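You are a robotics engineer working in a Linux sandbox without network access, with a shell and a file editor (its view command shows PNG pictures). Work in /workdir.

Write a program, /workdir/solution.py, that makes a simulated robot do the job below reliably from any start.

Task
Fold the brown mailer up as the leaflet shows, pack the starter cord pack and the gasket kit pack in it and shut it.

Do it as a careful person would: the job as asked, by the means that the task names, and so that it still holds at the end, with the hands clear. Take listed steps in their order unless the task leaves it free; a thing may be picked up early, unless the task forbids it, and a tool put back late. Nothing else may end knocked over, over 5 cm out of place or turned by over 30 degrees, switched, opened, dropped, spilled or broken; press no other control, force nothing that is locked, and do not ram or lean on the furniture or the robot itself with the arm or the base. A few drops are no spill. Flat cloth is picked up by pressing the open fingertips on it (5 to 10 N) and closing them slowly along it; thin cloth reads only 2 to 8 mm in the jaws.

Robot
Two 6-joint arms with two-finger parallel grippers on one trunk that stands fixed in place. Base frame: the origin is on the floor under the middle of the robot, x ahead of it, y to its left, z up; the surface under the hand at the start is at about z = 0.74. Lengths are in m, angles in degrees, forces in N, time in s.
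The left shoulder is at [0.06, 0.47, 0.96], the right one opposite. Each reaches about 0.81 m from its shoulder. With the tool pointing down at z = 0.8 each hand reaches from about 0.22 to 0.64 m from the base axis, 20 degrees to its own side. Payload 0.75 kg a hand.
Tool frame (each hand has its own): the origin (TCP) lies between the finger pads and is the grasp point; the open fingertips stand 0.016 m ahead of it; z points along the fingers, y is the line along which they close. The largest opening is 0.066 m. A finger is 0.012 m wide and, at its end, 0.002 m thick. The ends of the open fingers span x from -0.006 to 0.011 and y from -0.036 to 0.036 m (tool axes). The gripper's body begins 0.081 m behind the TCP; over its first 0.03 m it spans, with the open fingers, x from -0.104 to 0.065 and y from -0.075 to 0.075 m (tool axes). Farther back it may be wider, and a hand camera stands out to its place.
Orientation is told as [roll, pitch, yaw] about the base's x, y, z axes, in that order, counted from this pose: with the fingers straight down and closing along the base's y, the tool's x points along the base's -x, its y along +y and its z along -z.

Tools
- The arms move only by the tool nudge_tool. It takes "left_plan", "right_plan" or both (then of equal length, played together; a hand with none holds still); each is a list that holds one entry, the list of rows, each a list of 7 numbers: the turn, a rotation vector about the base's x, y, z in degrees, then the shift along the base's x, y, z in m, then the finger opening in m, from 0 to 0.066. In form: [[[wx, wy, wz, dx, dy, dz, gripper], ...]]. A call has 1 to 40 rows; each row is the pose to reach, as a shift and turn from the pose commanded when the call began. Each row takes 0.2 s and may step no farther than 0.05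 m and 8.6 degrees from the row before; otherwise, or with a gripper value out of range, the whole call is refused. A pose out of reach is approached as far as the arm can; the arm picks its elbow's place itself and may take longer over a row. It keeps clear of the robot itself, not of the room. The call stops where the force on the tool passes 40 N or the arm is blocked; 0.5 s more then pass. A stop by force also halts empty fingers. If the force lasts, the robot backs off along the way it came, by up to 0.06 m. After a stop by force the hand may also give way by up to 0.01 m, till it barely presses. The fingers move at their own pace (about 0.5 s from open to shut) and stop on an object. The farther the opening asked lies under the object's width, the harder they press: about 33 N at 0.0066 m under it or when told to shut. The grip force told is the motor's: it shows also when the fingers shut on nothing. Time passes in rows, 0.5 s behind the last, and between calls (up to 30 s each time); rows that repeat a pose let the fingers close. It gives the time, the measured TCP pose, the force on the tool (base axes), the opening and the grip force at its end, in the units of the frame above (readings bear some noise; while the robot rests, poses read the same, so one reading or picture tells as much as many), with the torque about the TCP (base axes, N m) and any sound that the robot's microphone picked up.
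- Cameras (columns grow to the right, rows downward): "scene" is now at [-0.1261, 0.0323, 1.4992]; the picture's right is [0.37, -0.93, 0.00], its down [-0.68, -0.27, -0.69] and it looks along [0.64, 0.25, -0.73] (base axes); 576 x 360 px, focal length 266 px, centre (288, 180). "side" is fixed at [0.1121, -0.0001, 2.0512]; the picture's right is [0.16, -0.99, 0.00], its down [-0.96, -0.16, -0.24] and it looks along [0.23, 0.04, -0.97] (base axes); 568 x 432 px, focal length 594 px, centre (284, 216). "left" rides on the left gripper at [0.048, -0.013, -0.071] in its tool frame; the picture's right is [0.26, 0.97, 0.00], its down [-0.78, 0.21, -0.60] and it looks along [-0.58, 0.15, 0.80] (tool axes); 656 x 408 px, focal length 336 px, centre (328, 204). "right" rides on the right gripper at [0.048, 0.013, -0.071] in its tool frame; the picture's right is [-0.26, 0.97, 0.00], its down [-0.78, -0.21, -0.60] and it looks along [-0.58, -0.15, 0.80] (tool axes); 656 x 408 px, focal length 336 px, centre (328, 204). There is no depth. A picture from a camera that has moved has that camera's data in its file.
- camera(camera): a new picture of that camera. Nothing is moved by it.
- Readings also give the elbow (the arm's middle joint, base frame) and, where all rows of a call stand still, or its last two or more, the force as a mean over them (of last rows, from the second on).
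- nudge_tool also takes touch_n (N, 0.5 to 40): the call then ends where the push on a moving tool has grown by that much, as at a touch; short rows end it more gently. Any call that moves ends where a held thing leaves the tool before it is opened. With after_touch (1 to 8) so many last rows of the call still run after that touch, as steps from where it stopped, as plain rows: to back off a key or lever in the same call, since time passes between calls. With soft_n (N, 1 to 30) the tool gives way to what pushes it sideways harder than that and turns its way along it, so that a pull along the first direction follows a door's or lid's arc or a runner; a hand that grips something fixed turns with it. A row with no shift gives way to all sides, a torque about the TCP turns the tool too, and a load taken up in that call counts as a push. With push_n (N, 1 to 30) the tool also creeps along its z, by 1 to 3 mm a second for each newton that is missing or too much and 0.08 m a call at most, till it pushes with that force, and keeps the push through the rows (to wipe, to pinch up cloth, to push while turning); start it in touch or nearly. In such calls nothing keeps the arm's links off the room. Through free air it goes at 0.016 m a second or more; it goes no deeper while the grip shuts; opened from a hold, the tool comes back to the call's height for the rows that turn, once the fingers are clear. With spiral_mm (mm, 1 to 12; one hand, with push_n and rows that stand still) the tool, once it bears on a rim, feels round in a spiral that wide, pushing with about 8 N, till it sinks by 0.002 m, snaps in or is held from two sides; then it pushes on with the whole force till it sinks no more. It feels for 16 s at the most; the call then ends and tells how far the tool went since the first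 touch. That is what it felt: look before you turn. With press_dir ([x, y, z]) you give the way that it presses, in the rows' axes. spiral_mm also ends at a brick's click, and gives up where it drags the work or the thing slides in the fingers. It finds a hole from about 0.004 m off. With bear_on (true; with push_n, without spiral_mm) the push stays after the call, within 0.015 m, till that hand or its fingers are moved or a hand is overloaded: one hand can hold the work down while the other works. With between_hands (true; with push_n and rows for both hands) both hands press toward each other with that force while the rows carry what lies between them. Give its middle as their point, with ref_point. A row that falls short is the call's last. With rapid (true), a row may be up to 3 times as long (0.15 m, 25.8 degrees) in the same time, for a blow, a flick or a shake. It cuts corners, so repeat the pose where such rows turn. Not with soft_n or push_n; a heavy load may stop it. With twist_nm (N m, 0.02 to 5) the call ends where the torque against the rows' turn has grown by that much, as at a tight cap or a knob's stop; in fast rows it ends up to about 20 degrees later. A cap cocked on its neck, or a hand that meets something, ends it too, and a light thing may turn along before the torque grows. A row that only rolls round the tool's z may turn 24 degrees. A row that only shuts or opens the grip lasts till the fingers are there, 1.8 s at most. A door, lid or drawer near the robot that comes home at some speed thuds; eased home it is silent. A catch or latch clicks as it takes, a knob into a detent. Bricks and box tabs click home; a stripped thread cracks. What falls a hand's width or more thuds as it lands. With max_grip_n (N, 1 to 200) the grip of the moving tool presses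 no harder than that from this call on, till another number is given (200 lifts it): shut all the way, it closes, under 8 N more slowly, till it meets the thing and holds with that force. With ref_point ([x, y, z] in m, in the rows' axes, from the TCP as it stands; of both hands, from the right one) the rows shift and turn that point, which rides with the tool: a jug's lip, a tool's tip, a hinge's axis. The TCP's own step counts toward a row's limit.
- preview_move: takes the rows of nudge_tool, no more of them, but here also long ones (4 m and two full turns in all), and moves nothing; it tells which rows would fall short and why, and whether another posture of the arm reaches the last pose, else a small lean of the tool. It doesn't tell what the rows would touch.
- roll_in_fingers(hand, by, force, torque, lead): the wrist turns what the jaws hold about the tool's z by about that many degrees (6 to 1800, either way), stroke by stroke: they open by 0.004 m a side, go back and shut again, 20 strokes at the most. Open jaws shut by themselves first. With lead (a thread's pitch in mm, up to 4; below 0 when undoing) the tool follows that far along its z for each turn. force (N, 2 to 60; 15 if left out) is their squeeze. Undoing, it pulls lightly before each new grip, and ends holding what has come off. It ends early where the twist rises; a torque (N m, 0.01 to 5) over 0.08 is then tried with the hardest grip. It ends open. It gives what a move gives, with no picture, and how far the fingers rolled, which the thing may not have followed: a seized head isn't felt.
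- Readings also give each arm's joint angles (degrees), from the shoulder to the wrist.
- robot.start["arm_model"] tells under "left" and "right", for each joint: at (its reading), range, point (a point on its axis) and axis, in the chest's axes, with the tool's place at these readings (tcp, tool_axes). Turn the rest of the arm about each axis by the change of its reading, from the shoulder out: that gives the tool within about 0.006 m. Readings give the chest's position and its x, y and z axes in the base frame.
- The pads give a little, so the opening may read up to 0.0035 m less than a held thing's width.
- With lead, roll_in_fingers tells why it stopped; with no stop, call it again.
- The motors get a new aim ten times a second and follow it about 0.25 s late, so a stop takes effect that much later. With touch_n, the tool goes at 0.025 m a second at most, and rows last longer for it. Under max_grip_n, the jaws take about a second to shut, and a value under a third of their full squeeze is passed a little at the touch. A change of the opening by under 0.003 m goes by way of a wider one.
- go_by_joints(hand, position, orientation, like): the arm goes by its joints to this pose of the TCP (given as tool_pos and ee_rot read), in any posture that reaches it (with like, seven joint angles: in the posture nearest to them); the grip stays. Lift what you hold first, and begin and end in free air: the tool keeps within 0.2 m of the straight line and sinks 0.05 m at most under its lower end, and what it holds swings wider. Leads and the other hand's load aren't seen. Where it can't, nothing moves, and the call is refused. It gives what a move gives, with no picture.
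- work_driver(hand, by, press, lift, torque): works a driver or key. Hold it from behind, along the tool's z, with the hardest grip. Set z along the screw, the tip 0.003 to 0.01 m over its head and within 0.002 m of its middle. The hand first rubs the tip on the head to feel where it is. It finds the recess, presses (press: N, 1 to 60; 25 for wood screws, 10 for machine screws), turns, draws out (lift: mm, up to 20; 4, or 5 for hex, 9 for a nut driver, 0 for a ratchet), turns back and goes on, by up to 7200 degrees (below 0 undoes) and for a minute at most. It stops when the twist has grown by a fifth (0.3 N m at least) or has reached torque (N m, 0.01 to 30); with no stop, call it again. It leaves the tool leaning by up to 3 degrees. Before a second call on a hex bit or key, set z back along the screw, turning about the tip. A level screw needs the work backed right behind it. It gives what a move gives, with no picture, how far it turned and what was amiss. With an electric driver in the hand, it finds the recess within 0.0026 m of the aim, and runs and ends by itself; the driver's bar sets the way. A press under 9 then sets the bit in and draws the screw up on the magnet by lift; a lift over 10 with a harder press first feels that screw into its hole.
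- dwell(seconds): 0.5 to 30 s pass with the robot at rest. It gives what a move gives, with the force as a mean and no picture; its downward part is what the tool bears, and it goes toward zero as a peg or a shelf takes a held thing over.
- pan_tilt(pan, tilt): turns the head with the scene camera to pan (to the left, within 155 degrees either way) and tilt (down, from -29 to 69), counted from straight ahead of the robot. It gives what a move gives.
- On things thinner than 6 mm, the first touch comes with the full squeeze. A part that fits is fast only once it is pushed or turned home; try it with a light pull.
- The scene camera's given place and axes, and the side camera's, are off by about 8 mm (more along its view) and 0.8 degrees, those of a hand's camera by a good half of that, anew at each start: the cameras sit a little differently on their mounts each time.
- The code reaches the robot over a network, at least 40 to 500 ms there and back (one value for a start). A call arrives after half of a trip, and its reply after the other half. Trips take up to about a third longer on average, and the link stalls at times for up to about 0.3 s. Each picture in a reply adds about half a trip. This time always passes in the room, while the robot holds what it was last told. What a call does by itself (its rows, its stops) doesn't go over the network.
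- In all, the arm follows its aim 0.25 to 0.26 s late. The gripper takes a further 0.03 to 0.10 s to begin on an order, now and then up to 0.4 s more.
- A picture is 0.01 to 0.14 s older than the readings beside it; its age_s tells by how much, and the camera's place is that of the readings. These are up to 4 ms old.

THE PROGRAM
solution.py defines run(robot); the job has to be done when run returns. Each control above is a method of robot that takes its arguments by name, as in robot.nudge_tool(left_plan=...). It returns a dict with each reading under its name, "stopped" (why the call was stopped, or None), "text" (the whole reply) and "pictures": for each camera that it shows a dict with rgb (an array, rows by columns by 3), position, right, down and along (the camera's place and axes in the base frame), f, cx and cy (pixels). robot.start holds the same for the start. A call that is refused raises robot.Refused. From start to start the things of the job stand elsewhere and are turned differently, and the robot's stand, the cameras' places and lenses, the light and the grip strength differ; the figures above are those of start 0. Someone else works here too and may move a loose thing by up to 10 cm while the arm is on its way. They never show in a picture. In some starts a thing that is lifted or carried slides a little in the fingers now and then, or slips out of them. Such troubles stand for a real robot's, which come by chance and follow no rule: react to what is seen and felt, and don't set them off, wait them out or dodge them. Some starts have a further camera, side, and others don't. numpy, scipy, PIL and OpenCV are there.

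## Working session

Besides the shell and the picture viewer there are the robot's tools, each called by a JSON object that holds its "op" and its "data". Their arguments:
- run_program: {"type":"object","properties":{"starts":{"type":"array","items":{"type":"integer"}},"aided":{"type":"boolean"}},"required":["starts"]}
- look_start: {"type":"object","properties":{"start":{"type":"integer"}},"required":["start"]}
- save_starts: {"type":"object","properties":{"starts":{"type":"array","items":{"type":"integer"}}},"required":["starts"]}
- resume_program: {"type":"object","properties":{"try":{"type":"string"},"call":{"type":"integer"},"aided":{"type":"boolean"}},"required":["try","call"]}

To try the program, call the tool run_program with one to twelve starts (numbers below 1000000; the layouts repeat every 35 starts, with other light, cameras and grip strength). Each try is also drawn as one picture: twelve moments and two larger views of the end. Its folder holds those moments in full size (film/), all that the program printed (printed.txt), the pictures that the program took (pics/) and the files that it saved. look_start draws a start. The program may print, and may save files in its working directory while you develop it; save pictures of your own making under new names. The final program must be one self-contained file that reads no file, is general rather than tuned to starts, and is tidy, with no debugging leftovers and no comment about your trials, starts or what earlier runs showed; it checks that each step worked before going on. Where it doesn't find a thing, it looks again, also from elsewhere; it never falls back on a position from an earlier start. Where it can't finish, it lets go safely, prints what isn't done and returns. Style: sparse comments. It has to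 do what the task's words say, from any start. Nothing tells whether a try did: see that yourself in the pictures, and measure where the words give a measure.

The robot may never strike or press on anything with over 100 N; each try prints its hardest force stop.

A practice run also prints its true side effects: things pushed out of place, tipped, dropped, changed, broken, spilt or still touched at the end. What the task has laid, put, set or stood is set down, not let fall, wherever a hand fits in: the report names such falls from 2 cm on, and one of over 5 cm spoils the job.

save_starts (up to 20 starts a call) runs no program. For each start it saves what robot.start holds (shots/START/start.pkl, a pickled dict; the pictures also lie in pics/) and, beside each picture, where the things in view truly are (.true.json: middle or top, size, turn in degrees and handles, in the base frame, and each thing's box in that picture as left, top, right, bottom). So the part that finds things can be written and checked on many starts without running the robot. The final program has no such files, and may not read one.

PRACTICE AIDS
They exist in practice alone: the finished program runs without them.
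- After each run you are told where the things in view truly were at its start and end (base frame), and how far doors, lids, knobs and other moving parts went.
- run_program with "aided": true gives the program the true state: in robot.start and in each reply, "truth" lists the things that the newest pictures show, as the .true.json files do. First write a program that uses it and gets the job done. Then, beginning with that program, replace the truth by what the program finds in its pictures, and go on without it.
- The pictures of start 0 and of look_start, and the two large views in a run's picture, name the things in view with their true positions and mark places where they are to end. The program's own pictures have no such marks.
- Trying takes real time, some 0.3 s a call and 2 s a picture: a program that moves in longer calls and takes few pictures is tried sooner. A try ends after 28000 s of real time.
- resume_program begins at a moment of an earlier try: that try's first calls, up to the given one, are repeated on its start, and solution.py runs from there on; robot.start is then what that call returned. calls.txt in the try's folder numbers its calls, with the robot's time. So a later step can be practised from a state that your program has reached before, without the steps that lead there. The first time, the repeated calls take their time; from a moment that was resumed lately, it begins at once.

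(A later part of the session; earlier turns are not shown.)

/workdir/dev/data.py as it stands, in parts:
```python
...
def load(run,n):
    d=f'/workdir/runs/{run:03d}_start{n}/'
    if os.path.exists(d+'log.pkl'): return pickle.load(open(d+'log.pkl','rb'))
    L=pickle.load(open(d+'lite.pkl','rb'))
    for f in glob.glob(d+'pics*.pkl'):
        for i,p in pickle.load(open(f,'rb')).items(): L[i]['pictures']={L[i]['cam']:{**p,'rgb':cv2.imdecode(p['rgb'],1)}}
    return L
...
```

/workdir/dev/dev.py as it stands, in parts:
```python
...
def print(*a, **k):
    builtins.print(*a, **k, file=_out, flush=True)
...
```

```bash
cd /workdir/dev; sed -n '/roll the left/,/pack the starter/p' ../runs/068_start3516/out.txt | grep -E "==|OBS review|OBS side|Trying|down|click" | sed 's/push (/p(/' | cut -c1-110; grep -B3 -A3 "can't reach" ../runs/068_start3516/out.txt | cut -c1-120; grep "==" ../runs/068_start3516/out.txt | cut -c4-9,12-22 | tr '\n' ';'
```

```text
== #347 6 roll the left side t=739
#355 OBS side:<lambda> (390,0,-1) 0.81 outerL=1 topL=2 innerL=14 
#364 OBS review:side (390,1,-1) 0.85 outerL=42 topL=4 innerL=17 
#373 OBS review:side (390,1,-1) 0.84 outerL=47 topL=22 innerL=18 
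#377 down l tip (-6,96,17) p(0,0,0) F12 g29   
#381 squeezed l tip (-11,96,16) p(1,-2,-1) F12 g8   clickclick
#391 OBS review:until (389,-4,-1) 0.82 outerL=89 topL=80 innerL=99 
== #391 7 roll the right side t=848
#413 OBS side:<lambda> (387,2,-1) 0.83 outerR=-0 topR=1 innerR=13 
#422 OBS review:side (386,1,-1) 0.89 outerR=42 topR=3 innerR=17 
#431 OBS review:side (386,1,-1) 0.87 outerR=47 topR=24 innerR=19 
#435 down r tip (-6,-99,19) p(2,4,-9) F34 g28   
#451 OBS review:until (383,0,-3) 0.79 outerR=89 topR=77 innerR=91 outerR 
#453 down r tip (-6,-99,17) p(1,5,-8) F34 g26   
#469 OBS review:until (380,-1,-5) 0.81 outerR=88 topR=76 innerR=91 outerR 
#488 OBS review:until (394,1,-0) 0.78  outerL outerR 
#500 down r tip (-8,-97,18) p(2,3,-8) F30 g26   
#516 OBS review:until (390,5,-2) 0.80 outerR=89 topR=76 innerR=91 outerR 
#518 down r tip (-5,-99,18) p(1,4,-8) F33 g26   
#534 OBS review:until (388,5,-4) 0.80 outerR=89 topR=76 innerR=91 outerR 
#536 down r tip (-5,-99,18) p(0,4,-8) F34 g26   
#552 OBS review:until (387,5,-7) 0.79 outerR=88 topR=75 innerR=91 outerR 
#571 OBS review:until (392,1,-0) 0.78  outerL outerR 
#583 down r tip (-9,-98,18) p(3,4,-9) F29 g26   
#599 OBS review:until (390,5,-2) 0.80 outerR=89 topR=75 innerR=91 outerR 
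The right side stays in, but its tabs weren't heard to click.
== #599 8 pack the starter cord t=1278
#177 pushed l tip (84,138,-0) push (-1,-6,-2) F18 g66   
#178 lifted l tip (83,115,39) push (-0,-1,-1) F13 g66   
#182 OBS wall:<lambda> (363,21,21) 0.92 bearL=26 
Trying again: the left hand can't reach [0.4  0.2  0.82]
#189 OBS review:until (363,21,21) 0.91 back=0 bearL=25 
#195 OBS confirm:slide (363,22,21) 0.92  
#197 gripped r tip (-59,-39,36) push (0,-0,1) F10 g2   
#0 0 fd the maile;#67 1 nd the pack;#75 2 ise the fro;#164 3aise the ba;#234 4old the ear;#325 5quare the w;#347 6oll the lef;#391 7oll the rig;#599 8ack the sta;#629 9ack the gas;#656 1crease the ;#674 1shut the li;
```

```bash
cd /workdir/dev; cat > t75.py <<'E'
import pickle,glob,re,numpy as np
for d in sorted(glob.glob('/workdir/runs/06[67]_*')):
    L=pickle.load(open(d+'/lite.pkl','rb')); row=[]
    for l in open(d+'/out.txt'):
        m=re.match(r'#(\d+) (down|squeezed|pushed) (l|r) tip \((-?\d+),(-?\d+),(-?\d+)\)',l)
        if m and 85<abs(int(m[5]))<112 and int(m[6])<40:
            e=L[int(m[1])-1]; h={'l':'left','r':'right'}[m[3]]; A={t['name'][13:]:t['now'] for t in e.get('truth') or [] if 'now' in t}
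            g=lambda k:'%.0f'%A[h+k] if h+k in A else '?'
            row.append(('\n  ' if m[2]=='down' else '')+f"{m[2][0]}{m[6]}:{g(' wall top')}/{g(' inner wall')}"+'*'*e['text'].partition('heard:')[2].count('click')+(f" F{e[h+'_grasp_force']:.0f}" if m[2]=='squeezed' and len(row)<2 else ''))
    print(d[-11:],' '.join(row).replace('\n',' |'))
for d in sorted(glob.glob('/workdir/runs/068_*')):
    try: L=pickle.load(open(d+'/lite.pkl','rb'))
    except: continue
    row=[]
    for l in open(d+'/out.txt'):
        m=re.match(r'#(\d+) (down|squeezed|pushed) (l|r) tip \((-?\d+),(-?\d+),(-?\d+)\)',l)
        if m and 85<abs(int(m[5]))<112 and int(m[6])<40:
            e=L[int(m[1])-1]; h={'l':'left','r':'right'}[m[3]]
            row.append(('| ' if m[2]=='down' else '')+f"{m[2][0]}{m[6]}"+'*'*e['text'].partition('heard:')[2].count('click')+(f" F{e[h+'_grasp_force']:.0f}" if m[2]=='squeezed' and len(row)<2 else ''))
    print(d[-4:],' '.join(row[:16]))
E
python3 t75.py
```

```text
/066_start1  |  d18:98/55 s22:70/110 F33 p12:81/100**  |  d23:89/74 s24:68/112 p17:80/101**
066_start10  |  d20:96/66 s20:69/111 F28 p15:80/101**  |  d23:97/62 s26:69/111 p20:80/100**
066_start12  |  d23:98/62 s25:72/108 F20 p18:81/99**  |  d25:96/65 s27:69/111 p22:80/100**
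066_start15  |  d21:98/63 s22:69/111 F33 p14:80/100**  |  d23:97/64 s25:67/113 p17:80/100**
066_start20  |  d26:98/64 s26:68/112 F33 p18:80/101**  |  d25:97/63 s26:68/112 p18:80/100**
066_start31  |  d19:96/66 s18:70/110 F31 p12:80/101 s13:80/101** p11:80/101  |  d25:97/64 s25:70/110 p18:80/101**
067_start13  |  d22:98/61 s25:72/108 F20 p24:73/107 s24:77/104 p24:77/103 s24:80/101** p23:80/101  |  d19:97/56 s23:70/110 p13:81/100**
067_start14  |  d23:97/62 s24:70/110 F27 p17:80/100**  |  d26:96/66 s26:68/112 p21:80/100**
/067_start3  |  d22:97/63 s23:70/110 F32 p17:81/100**  |  d22:96/63 s22:70/110 p16:80/100**
/067_start5  |  d24:97/59 s24:72/108 F18 p23:76/105 s23:78/102 p22:80/101 s24:80/100** p21:80/100  |  d21:90/72 s21:70/110 p13:78/102 s14:79/102** p13:79/101
/067_start7  |  d17:98/64 s19:72/109 F27 p11:81/99**  |  d21:97/64 s21:69/111 p14:80/100**
/067_start9  |  d23:98/62 s25:70/110 F33 p17:81/99**  |  d24:97/63 s26:69/111 p17:80/100**
3516 | d17 s17 F17 p14 s16** p13 | d19 s19 p13 s14 p12 s14 p12 | d17 s16 p11 s13
3518 
3519 | d22 s23 F23 p16 s17 p14 s15 p12 | d18 s17 p11 s12** p10 | d25 s26 p20 s20**
3521 | d21 s21 F30 p14** | d24 s25 p19**
3522 | d18 s17 F24 p11 s12 p8 s11 p7 | d17 s16 p11 s12 p9 s11 p8 | d17 s16
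3524 | d19 s19 F24 p13 s14** p11 | d24 s26 p16**
3525 | d23 s25 F29 p19** | d25 s26 p19**
3526 | d23 s23 F33 p16** | d25 s26 p19**
3527 | d23 s22 F30 p15 s16** p15 | d23 s23 p16**
3529 | d26 s27 F33 p20** | d23 s25 p18**
```

```bash
cd /workdir/dev; python3 - <<'E'
import pickle
for r,h,a,b in (('068_start3516','right',435,446),('068_start3522','right',520,531),('067_start13','left',0,0),('068_start3526','left',0,0)):
    L=pickle.load(open(f'/workdir/runs/{r}/lite.pkl','rb'))
    if not a:
        c=[i for i,e in enumerate(L) if 'click' in e['text'].partition('heard:')[2]][0]; a,b=c-6,c+2
    print(r,[(L[i][h+'_finger_gap'],L[i][h+'_grasp_force']) for i in range(a-1,b)])
for n in (3516,3518,3519,3521,3522,3524,3525,3526,3527,3529):
    L=pickle.load(open(f'/workdir/runs/068_start{n}/lite.pkl','rb'))
    print(n,[round(max(e[h+'_grasp_force'] for e in L)) for h in('left','right')],end='; ')
for r in ('066_start31','066_start12','067_start5','067_start13'):
    L=pickle.load(open(f'/workdir/runs/{r}/lite.pkl','rb'))
    print(r,[round(max(e[h+'_grasp_force'] for e in L)) for h in('left','right')],end='; ')
E
echo; grep -h -E "^#[0-9]+ (front|back) " ../runs/06[78]*/out.txt | awk '{print $2,$5,$9}' | sort | tr '\n' ';' | sed 's/front //g; s/back /B/g' | cut -c1-900
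```

```text
068_start3516 [(0.0278, 3.2), (0.0083, 21.9), (0.0088, 9.1), (0.0089, 7.9), (0.0085, 22.0), (0.0087, 10.0), (0.0087, 8.9), (0.0084, 21.8), (0.009, 10.0), (0.009, 9.1), (0.0349, 0.0), (0.0349, 0.0)]
068_start3522 [(0.0263, 2.2), (0.0081, 23.8), (0.0088, 8.2), (0.0089, 8.9), (0.0084, 23.7), (0.0089, 8.5), (0.009, 8.3), (0.0085, 23.5), (0.0089, 8.2), (0.0088, 8.2), (0.035, 0.1), (0.035, 0.1)]
067_start13 [(0.026, 1.3), (0.0085, 19.6), (0.0085, 20.4), (0.0086, 20.3), (0.0086, 19.8), (0.0086, 20.3), (0.0086, 20.9), (0.0086, 20.9), (0.0086, 19.6)]
068_start3526 [(0.0658, 0.0), (0.0658, 0.0), (0.0658, 0.2), (0.0657, 0.2), (0.0263, 1.2), (0.008, 33.0), (0.0089, 8.4), (0.0094, 6.5), (0.0354, 0.0)]
3516 [22, 23]; 3518 [33, 34]; 3519 [24, 24]; 3521 [30, 30]; 3522 [25, 24]; 3524 [24, 25]; 3525 [30, 29]; 3526 [34, 34]; 3527 [30, 30]; 3529 [34, 34]; 066_start31 [32, 32]; 066_start12 [29, 28]; 067_start5 [34, 34]; 067_start13 [34, 34]; 
B(100,46,30) g3;B(101,-46,31) g3;B(101,-49,31) g3;B(102,-42,32) g3;B(102,-49,29) g3;B(104,-43,32) g2;B(105,38,32) g2;B(107,-37,32) g3;B(110,-36,33) g3;B(113,26,31) g3;B(87,56,33) g3;B(90,-57,30) g3;B(97,-52,31) g3;B(97,44,30) g3;B(99,-49,32) g2;(-14,-121,34) g3;(-18,108,35) g2;(-18,109,36) g2;(-23,-125,33) g3;(-24,105,34) g2;(-24,115,35) g2;(-24,125,34) g3;(-27,114,33) g3;(-28,-126,34) g2;(-28,103,34) g3;(-28,129,33) g3;(-32,-121,36) g2;(-34,121,33) g3;(-39,-122,35) g3;(-62,117,36) g2;
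```

```bash
cd /workdir/dev; ls -la *.py *.sh *.md | tail -40; wc -l kin.py model.py see.py track.py arm.py plan.py job.py main.py dev.py; cat b.sh; cat e33.py; cat final.py
```

```text
-rw-r--r-- 1 agent agent   222 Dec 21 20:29 t43.py
-rw-r--r-- 1 agent agent   197 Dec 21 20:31 t44.py
-rw-r--r-- 1 agent agent   794 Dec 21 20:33 t45.py
-rw-r--r-- 1 agent agent   774 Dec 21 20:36 t46.py
-rw-r--r-- 1 agent agent  2244 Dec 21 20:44 t47.py
-rw-r--r-- 1 agent agent   322 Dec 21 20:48 t48.py
-rw-r--r-- 1 agent agent  1657 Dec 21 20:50 t49.py
-rw-r--r-- 1 agent agent  1005 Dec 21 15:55 t5.py
-rw-r--r-- 1 agent agent   282 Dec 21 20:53 t50.py
-rw-r--r-- 1 agent agent  2210 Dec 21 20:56 t51.py
-rw-r--r-- 1 agent agent   874 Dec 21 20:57 t52.py
-rw-r--r-- 1 agent agent   535 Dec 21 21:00 t53.py
-rw-r--r-- 1 agent agent  2359 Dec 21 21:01 t54.py
-rw-r--r-- 1 agent agent   762 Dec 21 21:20 t55.py
-rw-r--r-- 1 agent agent   344 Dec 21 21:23 t56.py
-rw-r--r-- 1 agent agent   625 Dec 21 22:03 t57.py
-rw-r--r-- 1 agent agent   664 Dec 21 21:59 t58.py
-rw-r--r-- 1 agent agent   662 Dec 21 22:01 t59.py
-rw-r--r-- 1 agent agent  1040 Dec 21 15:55 t6.py
-rw-r--r-- 1 agent agent   504 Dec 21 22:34 t60.py
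-rw-r--r-- 1 agent agent   336 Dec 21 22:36 t61.py
-rw-r--r-- 1 agent agent   725 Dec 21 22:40 t62.py
-rw-r--r-- 1 agent agent   563 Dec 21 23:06 t63.py
-rw-r--r-- 1 agent agent  1901 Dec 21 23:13 t64.py
-rw-r--r-- 1 agent agent   834 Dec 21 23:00 t65.py
-rw-r--r-- 1 agent agent   782 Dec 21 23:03 t66.py
-rw-r--r-- 1 agent agent   685 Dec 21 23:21 t67.py
-rw-r--r-- 1 agent agent  1133 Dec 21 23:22 t68.py
-rw-r--r-- 1 agent agent  1082 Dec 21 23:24 t69.py
-rw-r--r-- 1 agent agent  1633 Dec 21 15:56 t7.py
-rw-r--r-- 1 agent agent   418 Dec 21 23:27 t70.py
-rw-r--r-- 1 agent agent   856 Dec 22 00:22 t71.py
-rw-r--r-- 1 agent agent   447 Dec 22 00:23 t72.py
-rw-r--r-- 1 agent agent  1530 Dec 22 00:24 t73.py
-rw-r--r-- 1 agent agent   464 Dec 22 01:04 t74.py
-rw-r--r-- 1 agent agent  1426 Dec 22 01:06 t75.py
-rw-r--r-- 1 agent agent  3947 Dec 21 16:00 t8.py
-rw-r--r-- 1 agent agent  2229 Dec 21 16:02 t9.py
-rw-r--r-- 1 agent agent  8693 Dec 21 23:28 track.py
-rw-r--r-- 1 agent agent  6245 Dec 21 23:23 track_a.py
   74 kin.py
   64 model.py
  234 see.py
  153 track.py
  239 arm.py
   68 plan.py
  639 job.py
  136 main.py
   88 dev.py
 1695 total
#!/bin/bash
cd /workdir/dev; ./build.sh kin.py model.py see.py track.py arm.py plan.py job.py main.py dev.py "$@"
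def run(robot): devrun(robot)
import re,sys
parts=[open(f'/workdir/dev/{n}.py').read() for n in 'kin model see track arm plan job main'.split()]
out=[]
for p in parts:
    L=[l for l in p.splitlines() if not re.match(r'(import|from) ',l) and not re.match(r'\s*self\.st\(',l)]
    out.append('\n'.join(L).strip('\n'))
head='''"""Folds the mailer as its leaflet shows, packs the starter cord and the gasket kit in it and shuts it."""
import copy
from contextlib import suppress
from functools import partial

import cv2
import numpy as np
from scipy.ndimage import map_coordinates
from scipy.optimize import least_squares
from scipy.sparse.csgraph import dijkstra
from scipy.spatial.transform import Rotation as Rot

'''
open(sys.argv[1] if sys.argv[1:] else '/workdir/solution.py','w').write(head+'\n\n\n'.join(out)+'\n')
```

```bash
cd /workdir/dev; cat kin.py model.py
```

```text
import numpy as np
from scipy.spatial.transform import Rotation as Rot

DOWN = np.diag([-1.0, 1.0, -1.0])
SIGN = {"left": 1.0, "right": -1.0}
UPPER, FORE, HAND = np.hypot(0.3, 0.06), 0.3, 0.2
KINK = np.degrees(np.arctan2(0.06, 0.3))


def unit(v):
    v = np.asarray(v, float)
    return v / np.linalg.norm(v)


def rot(axis, deg):
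    axis = np.eye(3)["xyz".index(axis)] if isinstance(axis, str) else unit(axis)
    return Rot.from_rotvec(axis * np.radians(deg)).as_matrix()


def from_rpy(rpy):
    return Rot.from_euler("xyz", rpy, degrees=True).as_matrix() @ DOWN


def to_rpy(R):
    return Rot.from_matrix(R @ DOWN).as_euler("xyz", degrees=True)


def pose(p, R):
    T = np.eye(4)
    T[:3, :3], T[:3, 3] = R, p
    return T


def shoulder(hand):
    return np.array([0.06, 0.47 * SIGN[hand], 0.96])


def fk(hand, q):
    s = -SIGN[hand]
    R1 = rot("z", s * q[0])
    R2 = R1 @ rot("y", q[1])
    e = shoulder(hand) + R2 @ [0.06, 0, 0.3]
    R3 = R2 @ rot("y", q[2])
    w = e + R3 @ [0, 0, FORE]
    R6 = R3 @ rot("z", s * q[3]) @ rot("y", q[4]) @ rot("z", s * q[5])
    return pose(w + R6 @ [0, 0, HAND], R6), e, w


def ik(hand, T, flip=False):
    s = -SIGN[hand]
    d = T[:3, 3] - HAND * T[:3, 2] - shoulder(hand)
    r, L = np.hypot(d[0], d[1]), np.linalg.norm(d)
    if L >= UPPER + FORE:
        return None
    q1 = s * np.degrees(np.arctan2(d[1], d[0]))
    a = np.degrees(np.arccos((UPPER**2 + L**2 - FORE**2) / (2 * UPPER * L)))
    b = np.degrees(np.arccos((L**2 - UPPER**2 - FORE**2) / (2 * UPPER * FORE)))
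    q2 = np.degrees(np.arctan2(r, d[2])) - a - KINK
    q3 = b + KINK
    W = (rot("z", s * q1) @ rot("y", q2 + q3)).T @ T[:3, :3]
    u, v, w = Rot.from_matrix(W).as_euler("ZYZ", degrees=True)
    if flip:
        u, v, w = u - 180 * np.sign(u), -v, w - 180 * np.sign(w)
    return np.array([q1, q2, q3, s * u, v, s * w])


def jacobian(hand, q):
    s = -SIGN[hand]
    T, e, w = fk(hand, q)
    R1 = rot("z", s * q[0])
    R3 = R1 @ rot("y", q[1] + q[2])
    axes = [np.array([0, 0, s]), R1[:, 1], R1[:, 1], s * R3[:, 2], (R3 @ rot("z", s * q[3]))[:, 1], s * T[:3, 2]]
    at = [shoulder(hand)] * 2 + [e, w, w, w]
    return np.array([[*np.cross(a, T[:3, 3] - p), *a] for a, p in zip(axes, at)]).T
import copy
import cv2

THICK = 0.003


def _mirror(pts):
    return [(x, -y) for x, y in pts[::-1]]


def _panels():
    # name: parent, a point on the crease, its axis, outline in the flat blank (mm)
    notch = [(-119.5 + 10 * np.cos(a), 10 * np.sin(a)) for a in np.radians([90, 54, 18, -18, -54, -90])]
    corner = [(263.5 + 22 * np.sin(a), 55 + 22 * np.cos(a)) for a in np.radians([0, 22.5, 45, 67.5, 90])]
    P = {
        "base": (None, None, None, [(-56.5, -93.2), (56.5, -93.2), (56.5, 93.2), (-56.5, 93.2)]),
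        "front": ("base", (-56.5, 0), (0, 1, 0), [(-56.5, -90), (-56.5, 90), (-119.5, 90)] + notch + [(-119.5, -90)]),
        "back": ("base", (56.5, 0), (0, -1, 0), [(56.5, -90), (119.6, -90), (119.6, 90), (56.5, 90)]),
        "lid": ("back", (119.6, 0), (0, -1, 0), [(119.6, -82), (229.3, -82), (229.3, 82), (119.6, 82)]),
        "tuck": ("lid", (229.3, 0), (0, -1, 0), [(229.3, -77)] + _mirror(corner)[::-1] + corner[::-1] + [(229.3, 77)]),
    }
    ear = [(59.5, 90), (117.3, 90), (115.5, 116), (101, 141.5), (62.8, 141.5), (59.5, 138)]
    sides = {
        "fear": ("front", 90, [(-x, y) for x, y in ear[::-1]]),
        "bear": ("back", 90, ear),
        "outer": ("base", 93.2, [(-57.5, 93.2), (57.5, 93.2), (57.5, 156.3), (-57.5, 156.3)]),
        "top": ("outer", 156.3, [(-53.4, 156.3), (53.4, 156.3), (53.4, 163.2), (-53.4, 163.2)]),
        "inner": ("top", 163.2, [(-53.4, 163.2), (53.4, 163.2), (50.5, 223.4), (-50.5, 223.4)]),
        "wing": ("lid", 82, [(121.5, 82), (221.5, 82), (203, 135), (168, 135), (152, 125.7), (136, 112), (125, 96)]),
    }
    for name, (parent, y, pts) in sides.items():
        for side, s in (("L", 1), ("R", -1)):
            P[name + side] = (parent + side if parent in sides else parent, (0, s * y), (s, 0, 0), pts if s > 0 else _mirror(pts))
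    out = {}
    for k, (parent, at, axis, pts) in P.items():
        pts = np.array(pts, float) / 1000
        if np.sum(pts[:, 0] * np.roll(pts[:, 1], -1) - pts[:, 1] * np.roll(pts[:, 0], -1)) < 0:
            pts = pts[::-1]
        out[k] = (parent, at and np.array([*at, 0.0]) / 1000, axis, np.column_stack([pts, np.zeros(len(pts))]))
    return out


PANELS = _panels()


def fold(angles):
    T = {"base": np.eye(4)}
    for k, (parent, at, axis, _) in PANELS.items():
        if parent:
            R = rot(axis, angles.get(k, 0.0))
            T[k] = T[parent] @ pose(at - R @ at, R)
    return T


def apply(T, X):
    return np.asarray(X) @ T[:3, :3].T + T[:3, 3]


def inv(T):
    return pose(-T[:3, :3].T @ T[:3, 3], T[:3, :3].T)


def twist(v):
    return pose(v[3:6], Rot.from_rotvec(v[:3]).as_matrix())
```

```bash
cd /workdir/dev; cat see.py track.py
```

```text
from scipy.ndimage import map_coordinates
from scipy.optimize import least_squares

TABLE = 0.74
MID = TABLE + THICK / 2
UP = np.array([0, 0, 1.0])
PLATE = (0.175, 0.84)
PACKS = {1: (0.090, 0.052, 0.019), -1: (0.076, 0.050, 0.018)}
MOUNT = {h: pose([0.048, -0.0128 * s, -0.0712 - 0.0008 * s], Rot.from_matrix(
    [[0.256 * s, -0.7757, -0.5769], [0.9667, 0.2054 * s, 0.1527 * s], [0, -0.5968, 0.8024]]).as_matrix()) for h, s in SIGN.items()}
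FINGER = np.array([[16.5, 19.6, -25], [8.2, 2.4, 15.6], [8.2, 0, 15.6], [-1.5, 0, 15.6], [-21.5, 5.5, -40]]) / 1000
FINGER_HULL = np.array([(8.2, 0, 16), (8.2, 2.4, 16), (-1.5, 0, 16), (-1.5, 2.4, 16), (26, 5, -40), (19, 21, -30), (22, 24, -40),
                        (-21.5, 5, -40), (-16, 24, -40), (31, 6, -52), (31, 25, -52), (-26, 6, -52), (-26, 25, -52)]) / 1000


def flat(x, y, yaw, z=MID):
    return pose([x, y, z], rot("z", yaw))


def place(B):
    return np.r_[B[:2, 3], np.degrees(np.arctan2(B[1, 0], B[0, 0]))]


def untwist(T):
    return np.r_[Rot.from_matrix(T[:3, :3]).as_rotvec(), T[:3, 3]]


class Slab:
    """A flat convex piece, with points along its rim and their outward normals."""

    def __init__(self, corners, thick, spacing):
        self.thick, X, N = thick, [], []
        self.corners = np.vstack([corners + z * thick * UP for z in (-0.5, 0.5)])
        for a, b in zip(corners, np.roll(corners, -1, 0)):
            n = max(1, int(np.linalg.norm(b - a) / spacing))
            X += [a + (k + 0.5) / n * (b - a) for k in range(n)]
            N += [np.cross(unit(b - a), UP)] * n
        self.rim, self.normals = np.array(X), np.array(N)
        hull = cv2.convexHull(corners[:, :2].astype(np.float32))[:, 0]
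        sides = [[b[1] - a[1], a[0] - b[0], 0, a[1] * b[0] - a[0] * b[1]] / np.linalg.norm(b - a) for a, b in zip(hull, np.roll(hull, -1, 0))]
        self.planes = np.array(sides + [(0, 0, z, -thick / 2) for z in (1, -1)])

    def outside(self, Y):
        return (Y[..., :2] @ self.planes[:-2, :2].T + self.planes[:-2, 3]).max(-1)


SLABS = {k: Slab(p[3], THICK, 0.005) for k, p in PANELS.items()}
SLABS.update({s: Slab(np.array([(-1, -1, 0), (1, -1, 0), (1, 1, 0), (-1, 1, 0)]) * size / 2, size[2], 0.003) for s, size in PACKS.items()})


def placed(B, angles):
    return {k: B @ F for k, F in fold(angles).items()}


class View:
    def __init__(self, pic, white=None):
        self.f, self.c = pic["f"], np.array([pic["cx"], pic["cy"]]) - 0.5
        self.pose = pose(pic["position"], Rot.from_matrix(np.column_stack([pic["right"], pic["down"], pic["along"]])).as_matrix())
        self.rgb = cv2.GaussianBlur(np.asarray(pic["rgb"], np.float32), (0, 0), 0.7)
        self.grey = self.rgb.mean(2)
        self.hidden = np.zeros(self.grey.shape, np.uint8)
        self.white = self.table_colour() if white is None else white
        R, G, B = (self.rgb / self.white).transpose(2, 0, 1)
        glare = np.clip((self.rgb[..., 0] - 232) / 20, 0, 1)
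        self.tint = {"card": np.clip((R - B) / (R + B + 30) / 0.16 + 0.7 * glare, 0, 1),
                     1: np.clip((G - np.maximum(R, B)) / (G + 30) / 0.2, 0, 1), -1: np.clip((B - R) / (B + 30) / 0.35, 0, 1)}
        self.shade = np.log(self.grey + 20)
        self.sharp = {"card": (R - 0.8 * B) / (cv2.blur(R, (15, 15)) + 30) / 0.35,
                      1: (G - R) / (cv2.blur(G, (9, 9)) + 30) / 0.3, -1: (B - R) / (cv2.blur(B, (9, 9)) + 30) / 0.4}

    def table_colour(self):
        spots = np.mgrid[0.25:0.56:0.01, -0.3:0.55:0.01, TABLE:1].reshape(3, -1).T
        uv = self.pixels(spots)
        u, v = uv[self.clear(uv)].astype(int).T
        colours = self.rgb[v, u] / self.grey[v, u, None].clip(1)
        colours = colours[(self.grey[v, u] > 60) & (self.rgb[v, u, 0] < 240)]
        order = np.argsort(colours[:, 0] - colours[:, 2])
        return np.median(colours[order[len(order) // 10:len(order) // 2]], 0).astype(np.float32)

    def project(self, Y):
        return Y[..., :2] / np.maximum(Y[..., 2:], 1e-3) * self.f + self.c

    def pixels(self, X):
        return self.project(apply(inv(self.pose), X))

    def reach(self, length, X):
        """The pixels that this length makes at X."""
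        return float(np.clip(np.ceil(length * self.f / np.linalg.norm(X - self.pose[:3, 3])), 2, 25))

    def paint(self, mask, X):
        cv2.fillConvexPoly(mask, cv2.convexHull(np.clip(self.pixels(X) * 8, -1e5, 1e5).astype(np.int32)), 1, shift=3)

    def clear(self, uv, margin=4, mask=None):
        H, W = self.grey.shape
        ok = (uv[:, 0] > margin) & (uv[:, 0] < W - margin - 1) & (uv[:, 1] > margin) & (uv[:, 1] < H - margin - 1)
        u, v = np.round(uv[ok]).astype(int).T
        ok[ok] = (self.hidden if mask is None else mask)[v, u] == 0
        return ok

    def outline(self, frames, whole=False, every=1):
        """Points on the slabs' visible edges: places, outward normals across the view, slabs, and whether another slab lies behind."""
        points, planes, origin = [], [], self.pose[:3, 3]
        for i, (k, F) in enumerate(frames.items()):
            slab, eye = SLABS[k], (origin - F[:3, 3]) @ F[:3, :3]
            rim, normals, up = slab.rim[::every], slab.normals[::every], np.sign(eye[2]) * UP
            facing = ((eye - rim) * normals).sum(1, keepdims=True)
            far = rim - np.sign(facing) * slab.thick / 2 * up
            near = far if k in PACKS else rim + THICK / 2 * up
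            across = normals * abs(eye[2]) - facing * up
            points.append(np.hstack([apply(F, far), apply(F, near), across @ F[:3, :3].T, np.full((len(rim), 1), i)]))
            P = np.column_stack([slab.planes[:, :3] @ F[:3, :3].T, slab.planes @ [*eye, 1]]).astype(np.float32)
            planes.append(P[np.argsort(slab.planes[:, :3] @ up)])
        points = np.vstack(points)
        points = points[((points[:, :3] - origin) @ self.pose[:3, 2] > 0.03) & (whole | self.clear(self.pixels(points[:, :3])))]
        X, near, N, owners = points[:, :3], points[:, 3:6], points[:, 6:9], points[:, 9].astype(int)
        N /= np.linalg.norm(N, axis=1, keepdims=True) + 1e-12
        depth = (X - origin) @ self.pose[:3, 2]
        px = depth / self.f
        rays = (X - origin + np.array([-px, np.minimum(2 * px, 0.0015), 2.5 * px, 5 * px])[..., None] * N).astype(np.float32)
        first = np.full(rays.shape[:2], 9.0)
        for i, P in enumerate(planes):
            rate = (P[:, :3] @ rays.reshape(-1, 3).T).reshape(len(P), *first.shape) + 1e-12
            t = -P[:, 3, None, None] / rate
            enter, leave = np.where(rate < 0, t, 0).max(0), np.where(rate > 0, t, 9).min(0)
            first = np.where((enter < leave) & (owners != i), np.minimum(first, enter), first)
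        face = np.array([P[-1] for P in planes])[owners]
        under = np.where(first < 9, -first * (rays * face[:, :3]).sum(2) - face[:, 3], 1)
        ok = ((first[0] - 1) * depth > -0.004) & (under[1:].min(0) > -0.001) & (under[3] > 0.003) & ((first[3] - 1) * depth > -0.004)
        inner = (first[1:] < 9).any(0)
        ok &= ~inner | (first[3] < 9)
        return np.where(inner[:, None], near, X)[ok], N[ok], owners[ok], inner[ok]

    def silhouette(self, frames, whole=False):
        X, N, _, inner = self.outline(frames, whole)
        return X[~inner], N[~inner]

    def contrast(self, colour, moves, X, N, width):
        """For each move of the outline, how much more of the colour lies just inside it than just outside."""
        px = width * self.f / np.median(apply(inv(self.pose), X)[:, 2])
        image = np.pad(np.where(self.hidden, np.nan, cv2.GaussianBlur(self.tint[colour], (0, 0), px / 2)), 1, constant_values=np.nan)
        M, every = (inv(self.pose) @ moves).astype(np.float32), max(1, len(X) // 120)
        sides = []
        for P in (X - width * N, X + width * N):
            uv = self.project(P[::every].astype(np.float32) @ M[:, :3, :3].transpose(0, 2, 1) + M[:, None, :3, 3]) + 1.5
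            sides.append(image[uv[..., 1].clip(0, len(image) - 1).astype(int), uv[..., 0].clip(0, image.shape[1] - 1).astype(int)])
        return np.nansum(sides[0] - sides[1], 1) / sides[0].shape[1]

    def edges(self, image, X, N, reach, signed=True):
        """How far along N (pixels) the image falls (or changes) most steeply, how deeply, and the pixels that a metre along N makes."""
        uv = self.pixels(X)
        along = np.cross(N, X - self.pose[:3, 3])
        d, out = self.pixels(X + 1e-4 * along) - uv, self.pixels(X + 1e-4 * N) - uv
        n = np.column_stack([-d[:, 1], d[:, 0]]) / (np.linalg.norm(d, axis=1)[:, None] + 1e-12)
        gain = (n * out).sum(1) * 1e4
        n *= np.sign(gain)[:, None]
        s = np.arange(-reach - 2, reach + 2.01, 0.5)
        Q = uv[:, None] + s[None, :, None] * n[:, None]
        profile = map_coordinates(image, [Q[..., 1], Q[..., 0]], order=1, mode="nearest")
        fall, s = profile[:, :-4] - profile[:, 4:], s[2:-2]
        fall = np.where(np.reshape(signed, (-1, 1)), fall, np.abs(fall))
        i, j = np.arange(len(X)), (fall * np.exp(-0.5 * (s / reach) ** 2)).argmax(1).clip(2, len(s) - 3)
        w = np.stack([np.maximum(fall[i, j + k] - 0.5 * fall[i, j], 0) for k in range(-2, 3)], 1) + 1e-9
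        off = s[j] + 0.5 * (w @ np.arange(-2, 3)) / w.sum(1)
        return off, fall[i, j] * self.clear(uv + off[:, None] * n), np.abs(gain)

    def settle(self, image, X, N, reach, floor, stiff, start=None):
        """Moves the camera so that the outline lies on the image's edges; gives the misses and the information gained."""
        off, height, gain = self.edges(image, X, N, reach)
        ok, W = height > floor, inv(self.pose)
        g = N[ok] @ W[:3, :3].T * gain[ok, None]
        J = np.hstack([np.cross(apply(W, X[ok]), g), g])
        step = solve(J, off[ok], 0.22 * reach, np.array(stiff), 0 if start is None else untwist(inv(start) @ self.pose))
        self.pose = self.pose @ inv(twist(step))
        miss = off[ok] - J @ step
        return miss, J.T @ (J / (1 + (miss[:, None] / (0.22 * reach)) ** 2))


def solve(J, off, scale, stiff, rest):
    """A robust least-squares step, with springs that draw it toward `rest`."""
    step = np.zeros(J.shape[1])
    for _ in range(5):
        w = 1 / (1 + ((off - J @ step) / scale) ** 2)
        step = np.linalg.solve(J.T @ (J * w[:, None]) + np.diag(stiff), J.T @ (w * off) + stiff * rest)
    return step


def find_mount(hand, views, gap):
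    """The hand camera's true place in the tool frame, from the outline of the open fingers."""
    X, D = [], []
    for s in (1, -1):
        V = (FINGER + [0, gap / 2, 0]) * [1, s, 1]
        for a, b, n in ((0, 1, 24), (2, 3, 8), (3, 4, 24)):
            X.append(V[a] + ((np.arange(n) + 0.5) / n)[:, None] * (V[b] - V[a]))
            D.append(np.tile(s * unit(V[b] - V[a]), (n, 1)))
    X, D, tries = np.vstack(X), np.vstack(D), []
    view, dark = copy.copy(views[0]), -np.mean([v.grey for v in views], 0)
    view.hidden = np.zeros_like(view.hidden)
    for d in [np.zeros(3)] + [0.007 * s * e for e in np.eye(3) for s in (1, -1)]:
        view.pose = MOUNT[hand] @ pose(d, np.eye(3))
        for reach in (40, 40, 25, 12, 6, 3):
            N = np.cross(X - view.pose[:3, 3], D)
            miss, _ = view.settle(dark, X, N / np.linalg.norm(N, axis=1, keepdims=True), reach, 12, [2e4] * 3 + [3e4] * 3, MOUNT[hand])
        tries.append(((np.abs(miss) < 1).sum() / len(X), view.pose))
    return max(tries, key=lambda t: t[0])[1]


def grid(*ranges):
    return np.stack(np.meshgrid(*(np.arange(-n, n + 1) * step for n, step in ranges)), -1).reshape(-1, len(ranges))


def seek(views, colour, frames, centre, far, turn, step):
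    """The slide and turn about the centre that best lays the slabs on that colour, and its score."""
    swing = 6 if colour == "card" else 1500 * step
    steps = grid(*[(round(far / step), step)] * 2, (round(turn / swing), swing))
    moves = np.tile(np.eye(4), (len(steps), 1, 1))
    moves[:, :3, :3] = Rot.from_euler("z", steps[:, 2:], degrees=True).as_matrix()
    moves[:, :2, 3] = centre[:2] + steps[:, :2] - moves[:, :2, :2] @ centre[:2]
    outlines = [(v, *v.silhouette(frames, True)) for v in views]
    score = sum(v.contrast(colour, moves, X, N, step) for v, X, N in outlines if len(X) > 10) + np.zeros(len(moves))
    return moves[score.argmax()], score.max()


def register(view, frames, swing=0):
    """Finds the camera's pose from the mailer's outline; gives the information on it, or None where the outline doesn't fit."""
    X, N = view.silhouette(frames, True)
    if swing and len(X) > 20:
        turns = np.array([view.pose @ pose([0, 0, 0], R) @ inv(view.pose) for R in Rot.from_rotvec(grid(*[(swing // 2, 2)] * 3), degrees=True).as_matrix()])
        view.pose = inv(turns[view.contrast("card", turns, X, N, 0.012).argmax()]) @ view.pose
    for reach in (20, 20, 12, 12) * bool(swing) + (8, 6, 4, 3):
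        X, N = view.silhouette(frames)
        if len(X) < 40:
            return None
        miss, info = view.settle(view.sharp["card"], X, N, reach, 0.15, [1e3] * 3 + [1e4] * 3)
    return info if (np.abs(miss) < 1.5).sum() > 0.55 * len(X) else None


HINGES = [k for k in PANELS if k != "base"]
DOUBT, INNER, NOISE, BIAS = 0.7, 0.4, 1.5, 0.45
SLACK = {True: [0.002] * 3 + [0.0006] * 3, False: [0.0008] * 3 + [0.0006] * 3}
LYING = (1e-4, 1e-4, 0.3, 0.02, 0.02, 1e-5)
HELD = (0.01, 0.15, 0.02, 0.01, 0.0005, 0.01)
SWINGS = {"front": (0, 100, 4), "back": (0, 100, 1.3), "lid": (-12, 94, 1.7), "tuck": (0, 110, 5), "fear": (-25, 110, 5), "bear": (-25, 110, 5), "wing": (0, 95, 5)}
ROLLS = [(o, t, r - t) for o in range(0, 91, 9) for r in range(0, min(40 + 2 * o, 181), 12) for t in [np.interp(r, [0, 20, 60, 130, 180], [0, 3, 36, 68, 80])]]


def lineage(k):
    return [k] + lineage(PANELS[k][0]) if k else []


MOVED_BY = np.array([[h in lineage(k) for h in HINGES] for k in PANELS])


def measure(view, frames, tolerance, every=1):
    """The mailer's visible edge points, and how far off (pixels) and how clearly the picture shows each."""
    X, N, owners, inner = view.outline(frames, every=every)
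    if len(X) < 5:
        return None
    reach = view.reach(tolerance, np.median(X, 0))
    off, height, gain = view.edges(view.sharp["card"], X, N, reach)
    clarity = np.clip(height / 0.125 - 0.6, 0, 1) * ~inner
    rise, height, _ = view.edges(-view.grey ** 2, X, N, reach)
    off = np.where((height > 2500) & (np.abs(rise - off) < 2), (off + rise) / 2, off)
    step, height, _ = view.edges(view.shade, X, N, reach, ~inner)
    shaded = np.clip(height / 0.1 - np.where(inner, 0.6, 1), 0, 1) * (clarity < 0.5)
    return X, N, owners, inner, np.where(shaded > clarity, step, off), np.maximum(clarity, shaded), gain, reach


class Fit:
    """A guess at the mailer's place and crease angles, held against some views."""

    def __init__(self, views, B, angles):
        self.views, self.B, self.angles = views, B, angles

    def rated(self, tolerance=0.002, every=1):
        found, due = np.zeros((2, len(PANELS)))
        for view in self.views:
            if seen := measure(view, placed(self.B, self.angles), tolerance, every):
                _, _, owners, _, off, clarity, gain, reach = seen
                w = np.minimum(gain * 0.0015, 1)
                found += np.bincount(owners, w * clarity * np.exp(-(off / reach) ** 2), len(PANELS))
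                due += np.bincount(owners, w, len(PANELS))
        self.share, self.merit = found.sum() / (due.sum() + 10), (found - BIAS * due).sum()
        misfits = [k.replace("inner", "outer") for k, f, d in zip(PANELS, found, due) if f < 0.5 * d - 3]
        self.suspects = [k for k in dict.fromkeys(misfits) if k.rstrip("LR") in (*SWINGS, "outer")]
        return self

    def refined(self, doubt, tolerances=(0.008, 0.008, 0.005, 0.003, 0.002), without=()):
        """Lays the edges on those in the pictures; doubt gives the degrees by which creases may be off."""
        views, n = [copy.copy(v) for v in self.views], 3 + len(HINGES)
        x = start = np.r_[place(self.B), [self.angles[k] for k in HINGES], np.zeros(6 * len(views))]
        spread = np.r_[0.01, 0.01, 4, [doubt.get(k, DOUBT) for k in HINGES], np.concatenate([SLACK[v.camera in SIGN] for v in views])]
        for tolerance in tolerances:
            frames, rows = placed(flat(*x[:3]), dict(zip(HINGES, x[3:]))), [np.zeros((0, len(x) + 2))]
            axes = np.array([UP] + [frames[k][:3, :3] @ PANELS[k][2] for k in HINGES])
            pivots = np.array([frames["base"][:3, 3]] + [apply(frames[k], PANELS[k][1]) for k in HINGES])
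            trusted = ~MOVED_BY[:, [k in without for k in HINGES]].any(1)
            for i, view in enumerate(views):
                view.pose = view.home @ inv(twist(x[n + 6 * i:][:6]))
                if seen := measure(view, frames, tolerance):
                    X, N, owners, inner, off, clarity, gain, reach = seen
                    g, W = N * gain[:, None], inv(view.pose)
                    J = np.zeros((len(X), len(x)))
                    J[:, :2] = g[:, :2]
                    J[:, 2:n] = np.radians(np.einsum("phc,pc->ph", np.cross(axes, X[:, None] - pivots), g))
                    J[:, 3:n] *= MOVED_BY[owners]
                    J[:, n + 6 * i:][:, :6] = np.hstack([np.cross(apply(W, X), g @ W[:3, :3].T), g @ W[:3, :3].T])
                    w = np.sqrt(clarity * trusted[owners] * np.minimum(gain * 0.0015, 1) * np.where(inner, INNER, 1)) * NOISE / reach
                    rows.append(w[:, None] * np.column_stack([J, off, np.full(len(X), 0.3 * reach)]))
            A = np.vstack(rows)
            x = x + solve(A[:, :-2], A[:, -2], A[:, -1] + 1e-9, spread ** -2.0, start - x)
        return Fit(views, flat(*x[:3]), dict(zip(HINGES, x[3:]))).rated()

    def found_anew(self, creases, far):
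        """Searches the table for the mailer, by the panels that these creases don't move."""
        frames = {k: F for k, F in placed(self.B, self.angles).items() if not set(lineage(k)) & set(creases)}
        fit = self
        for far, turn, step in ((far, 48, 0.012), (0.018, 6, 0.006)):
            frames = {k: F for k, F in placed(fit.B, self.angles).items() if k in frames}
            fit = Fit(self.views, seek(self.views, "card", frames, fit.B[:3, 3], far, turn, step)[0] @ fit.B, self.angles)
        return fit.refined({}, (0.014, 0.014, 0.008, 0.005, 0.003), creases)

    def swung(self, crease):
        """Tries the crease (a side flap's three together) through its whole swing."""
        kind, side = crease.rstrip("LR"), crease[-1]
        if kind == "outer":
            guesses, tolerance = [{k + side: a for k, a in zip(("outer", "top", "inner"), roll)} for roll in ROLLS], 0.005
        else:
            guesses, tolerance = [{crease: a} for a in np.arange(*SWINGS[kind])], 0.003
        fit = best(*(Fit(self.views, self.B, {**self.angles, **g}).rated(tolerance, 2) for g in guesses))
        return fit.refined(dict.fromkeys(guesses[0], 4), (tolerance, tolerance, 0.002))


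def best(*fits):
    return max(fits, key=lambda fit: fit.merit)


def follow(views, B, angles, creases=(), thorough=False):
    """The best fit to the views, from this expectation; the given creases, and if thorough all that misfit, may stand anywhere."""
    loose = [k for k in HINGES if k in creases or k[:3] in ("top", "inn") and "outer" + k[-1] in creases]
    doubt, guess = dict.fromkeys(loose, 4), Fit(views, B, angles)

    def polished(fit):
        for k in [*creases, *(fit.suspects if thorough else ())]:
            other = fit.swung(k)
            fit = other if other.merit > fit.merit + (3 if k in creases else 6) else fit
        return best(fit, fit.refined(doubt, (0.004, 0.002)))

    near = polished(best(guess.refined(doubt), guess.refined({}, without=loose)))
    if near.share > 0.76:
        return near
    far = polished(guess.found_anew(loose, 0.25 if thorough else 0.14))
    return far if far.share > 0.64 and far.merit > near.merit + 10 else near


def fit_pack(views, s, P, others, spread):
    """Lays a pack's outline on its colour; gives its pose, the share of the outline that shows, and that outline's length in points."""
    start = P
    for tolerance in (0.008, 0.008, 0.004, 0.002, 0.002):
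        rows, W, due = [np.zeros((0, 9))], inv(P), 1e-6
        for view in views:
            X, N, owners, _ = view.outline({s: P, **others})
            X, N = X[owners == 0], N[owners == 0]
            reach = view.reach(tolerance, P[:3, 3])
            off, height, gain = view.edges(view.sharp[s], X, N, reach)
            g, w = N @ W[:3, :3].T * gain[:, None], np.minimum(gain * 0.001, 1)
            clarity = w * np.clip(height / 0.12 - 0.6, 0, 1)
            J = np.column_stack([np.cross(apply(W, X), g), g, off, np.full(len(X), 0.3 * reach)]) * NOISE / reach
            rows.append(np.column_stack([J * np.sqrt(clarity)[:, None], clarity * np.exp(-(off / reach) ** 2)]))
            due += w.sum()
        A = np.vstack(rows)
        P = P @ twist(solve(A[:, :6], A[:, 6], A[:, 7] + 1e-9, np.array(spread) ** -2.0, untwist(W @ start)))
    return P, A[:, 8].sum() / due, due


def find_pack(views, s, guess, others, far):
    """The pose of a pack that lies flat within this distance of the guess, or None."""

    def fit(P):
        inside = SLABS["base"].outside(apply(inv(others["base"]), P[:3, 3])) < 0
        return fit_pack(views, s, flat(*place(P), TABLE + PACKS[s][2] / 2 + THICK * inside), others, LYING)

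    P, share, due = fit(guess)
    if share < 0.7 or due < 15:
        for far, turn, step in ((far, 90, 0.012), (0.015, 20, 0.004)):
            guess = seek(views, s, {s: guess}, guess[:3, 3], far, turn, step)[0] @ guess
        P, share, due = max((P, share, due), fit(guess), key=lambda found: (found[1] - BIAS) * found[2])
    return P if (share - 0.55) * due > 4 else None
```

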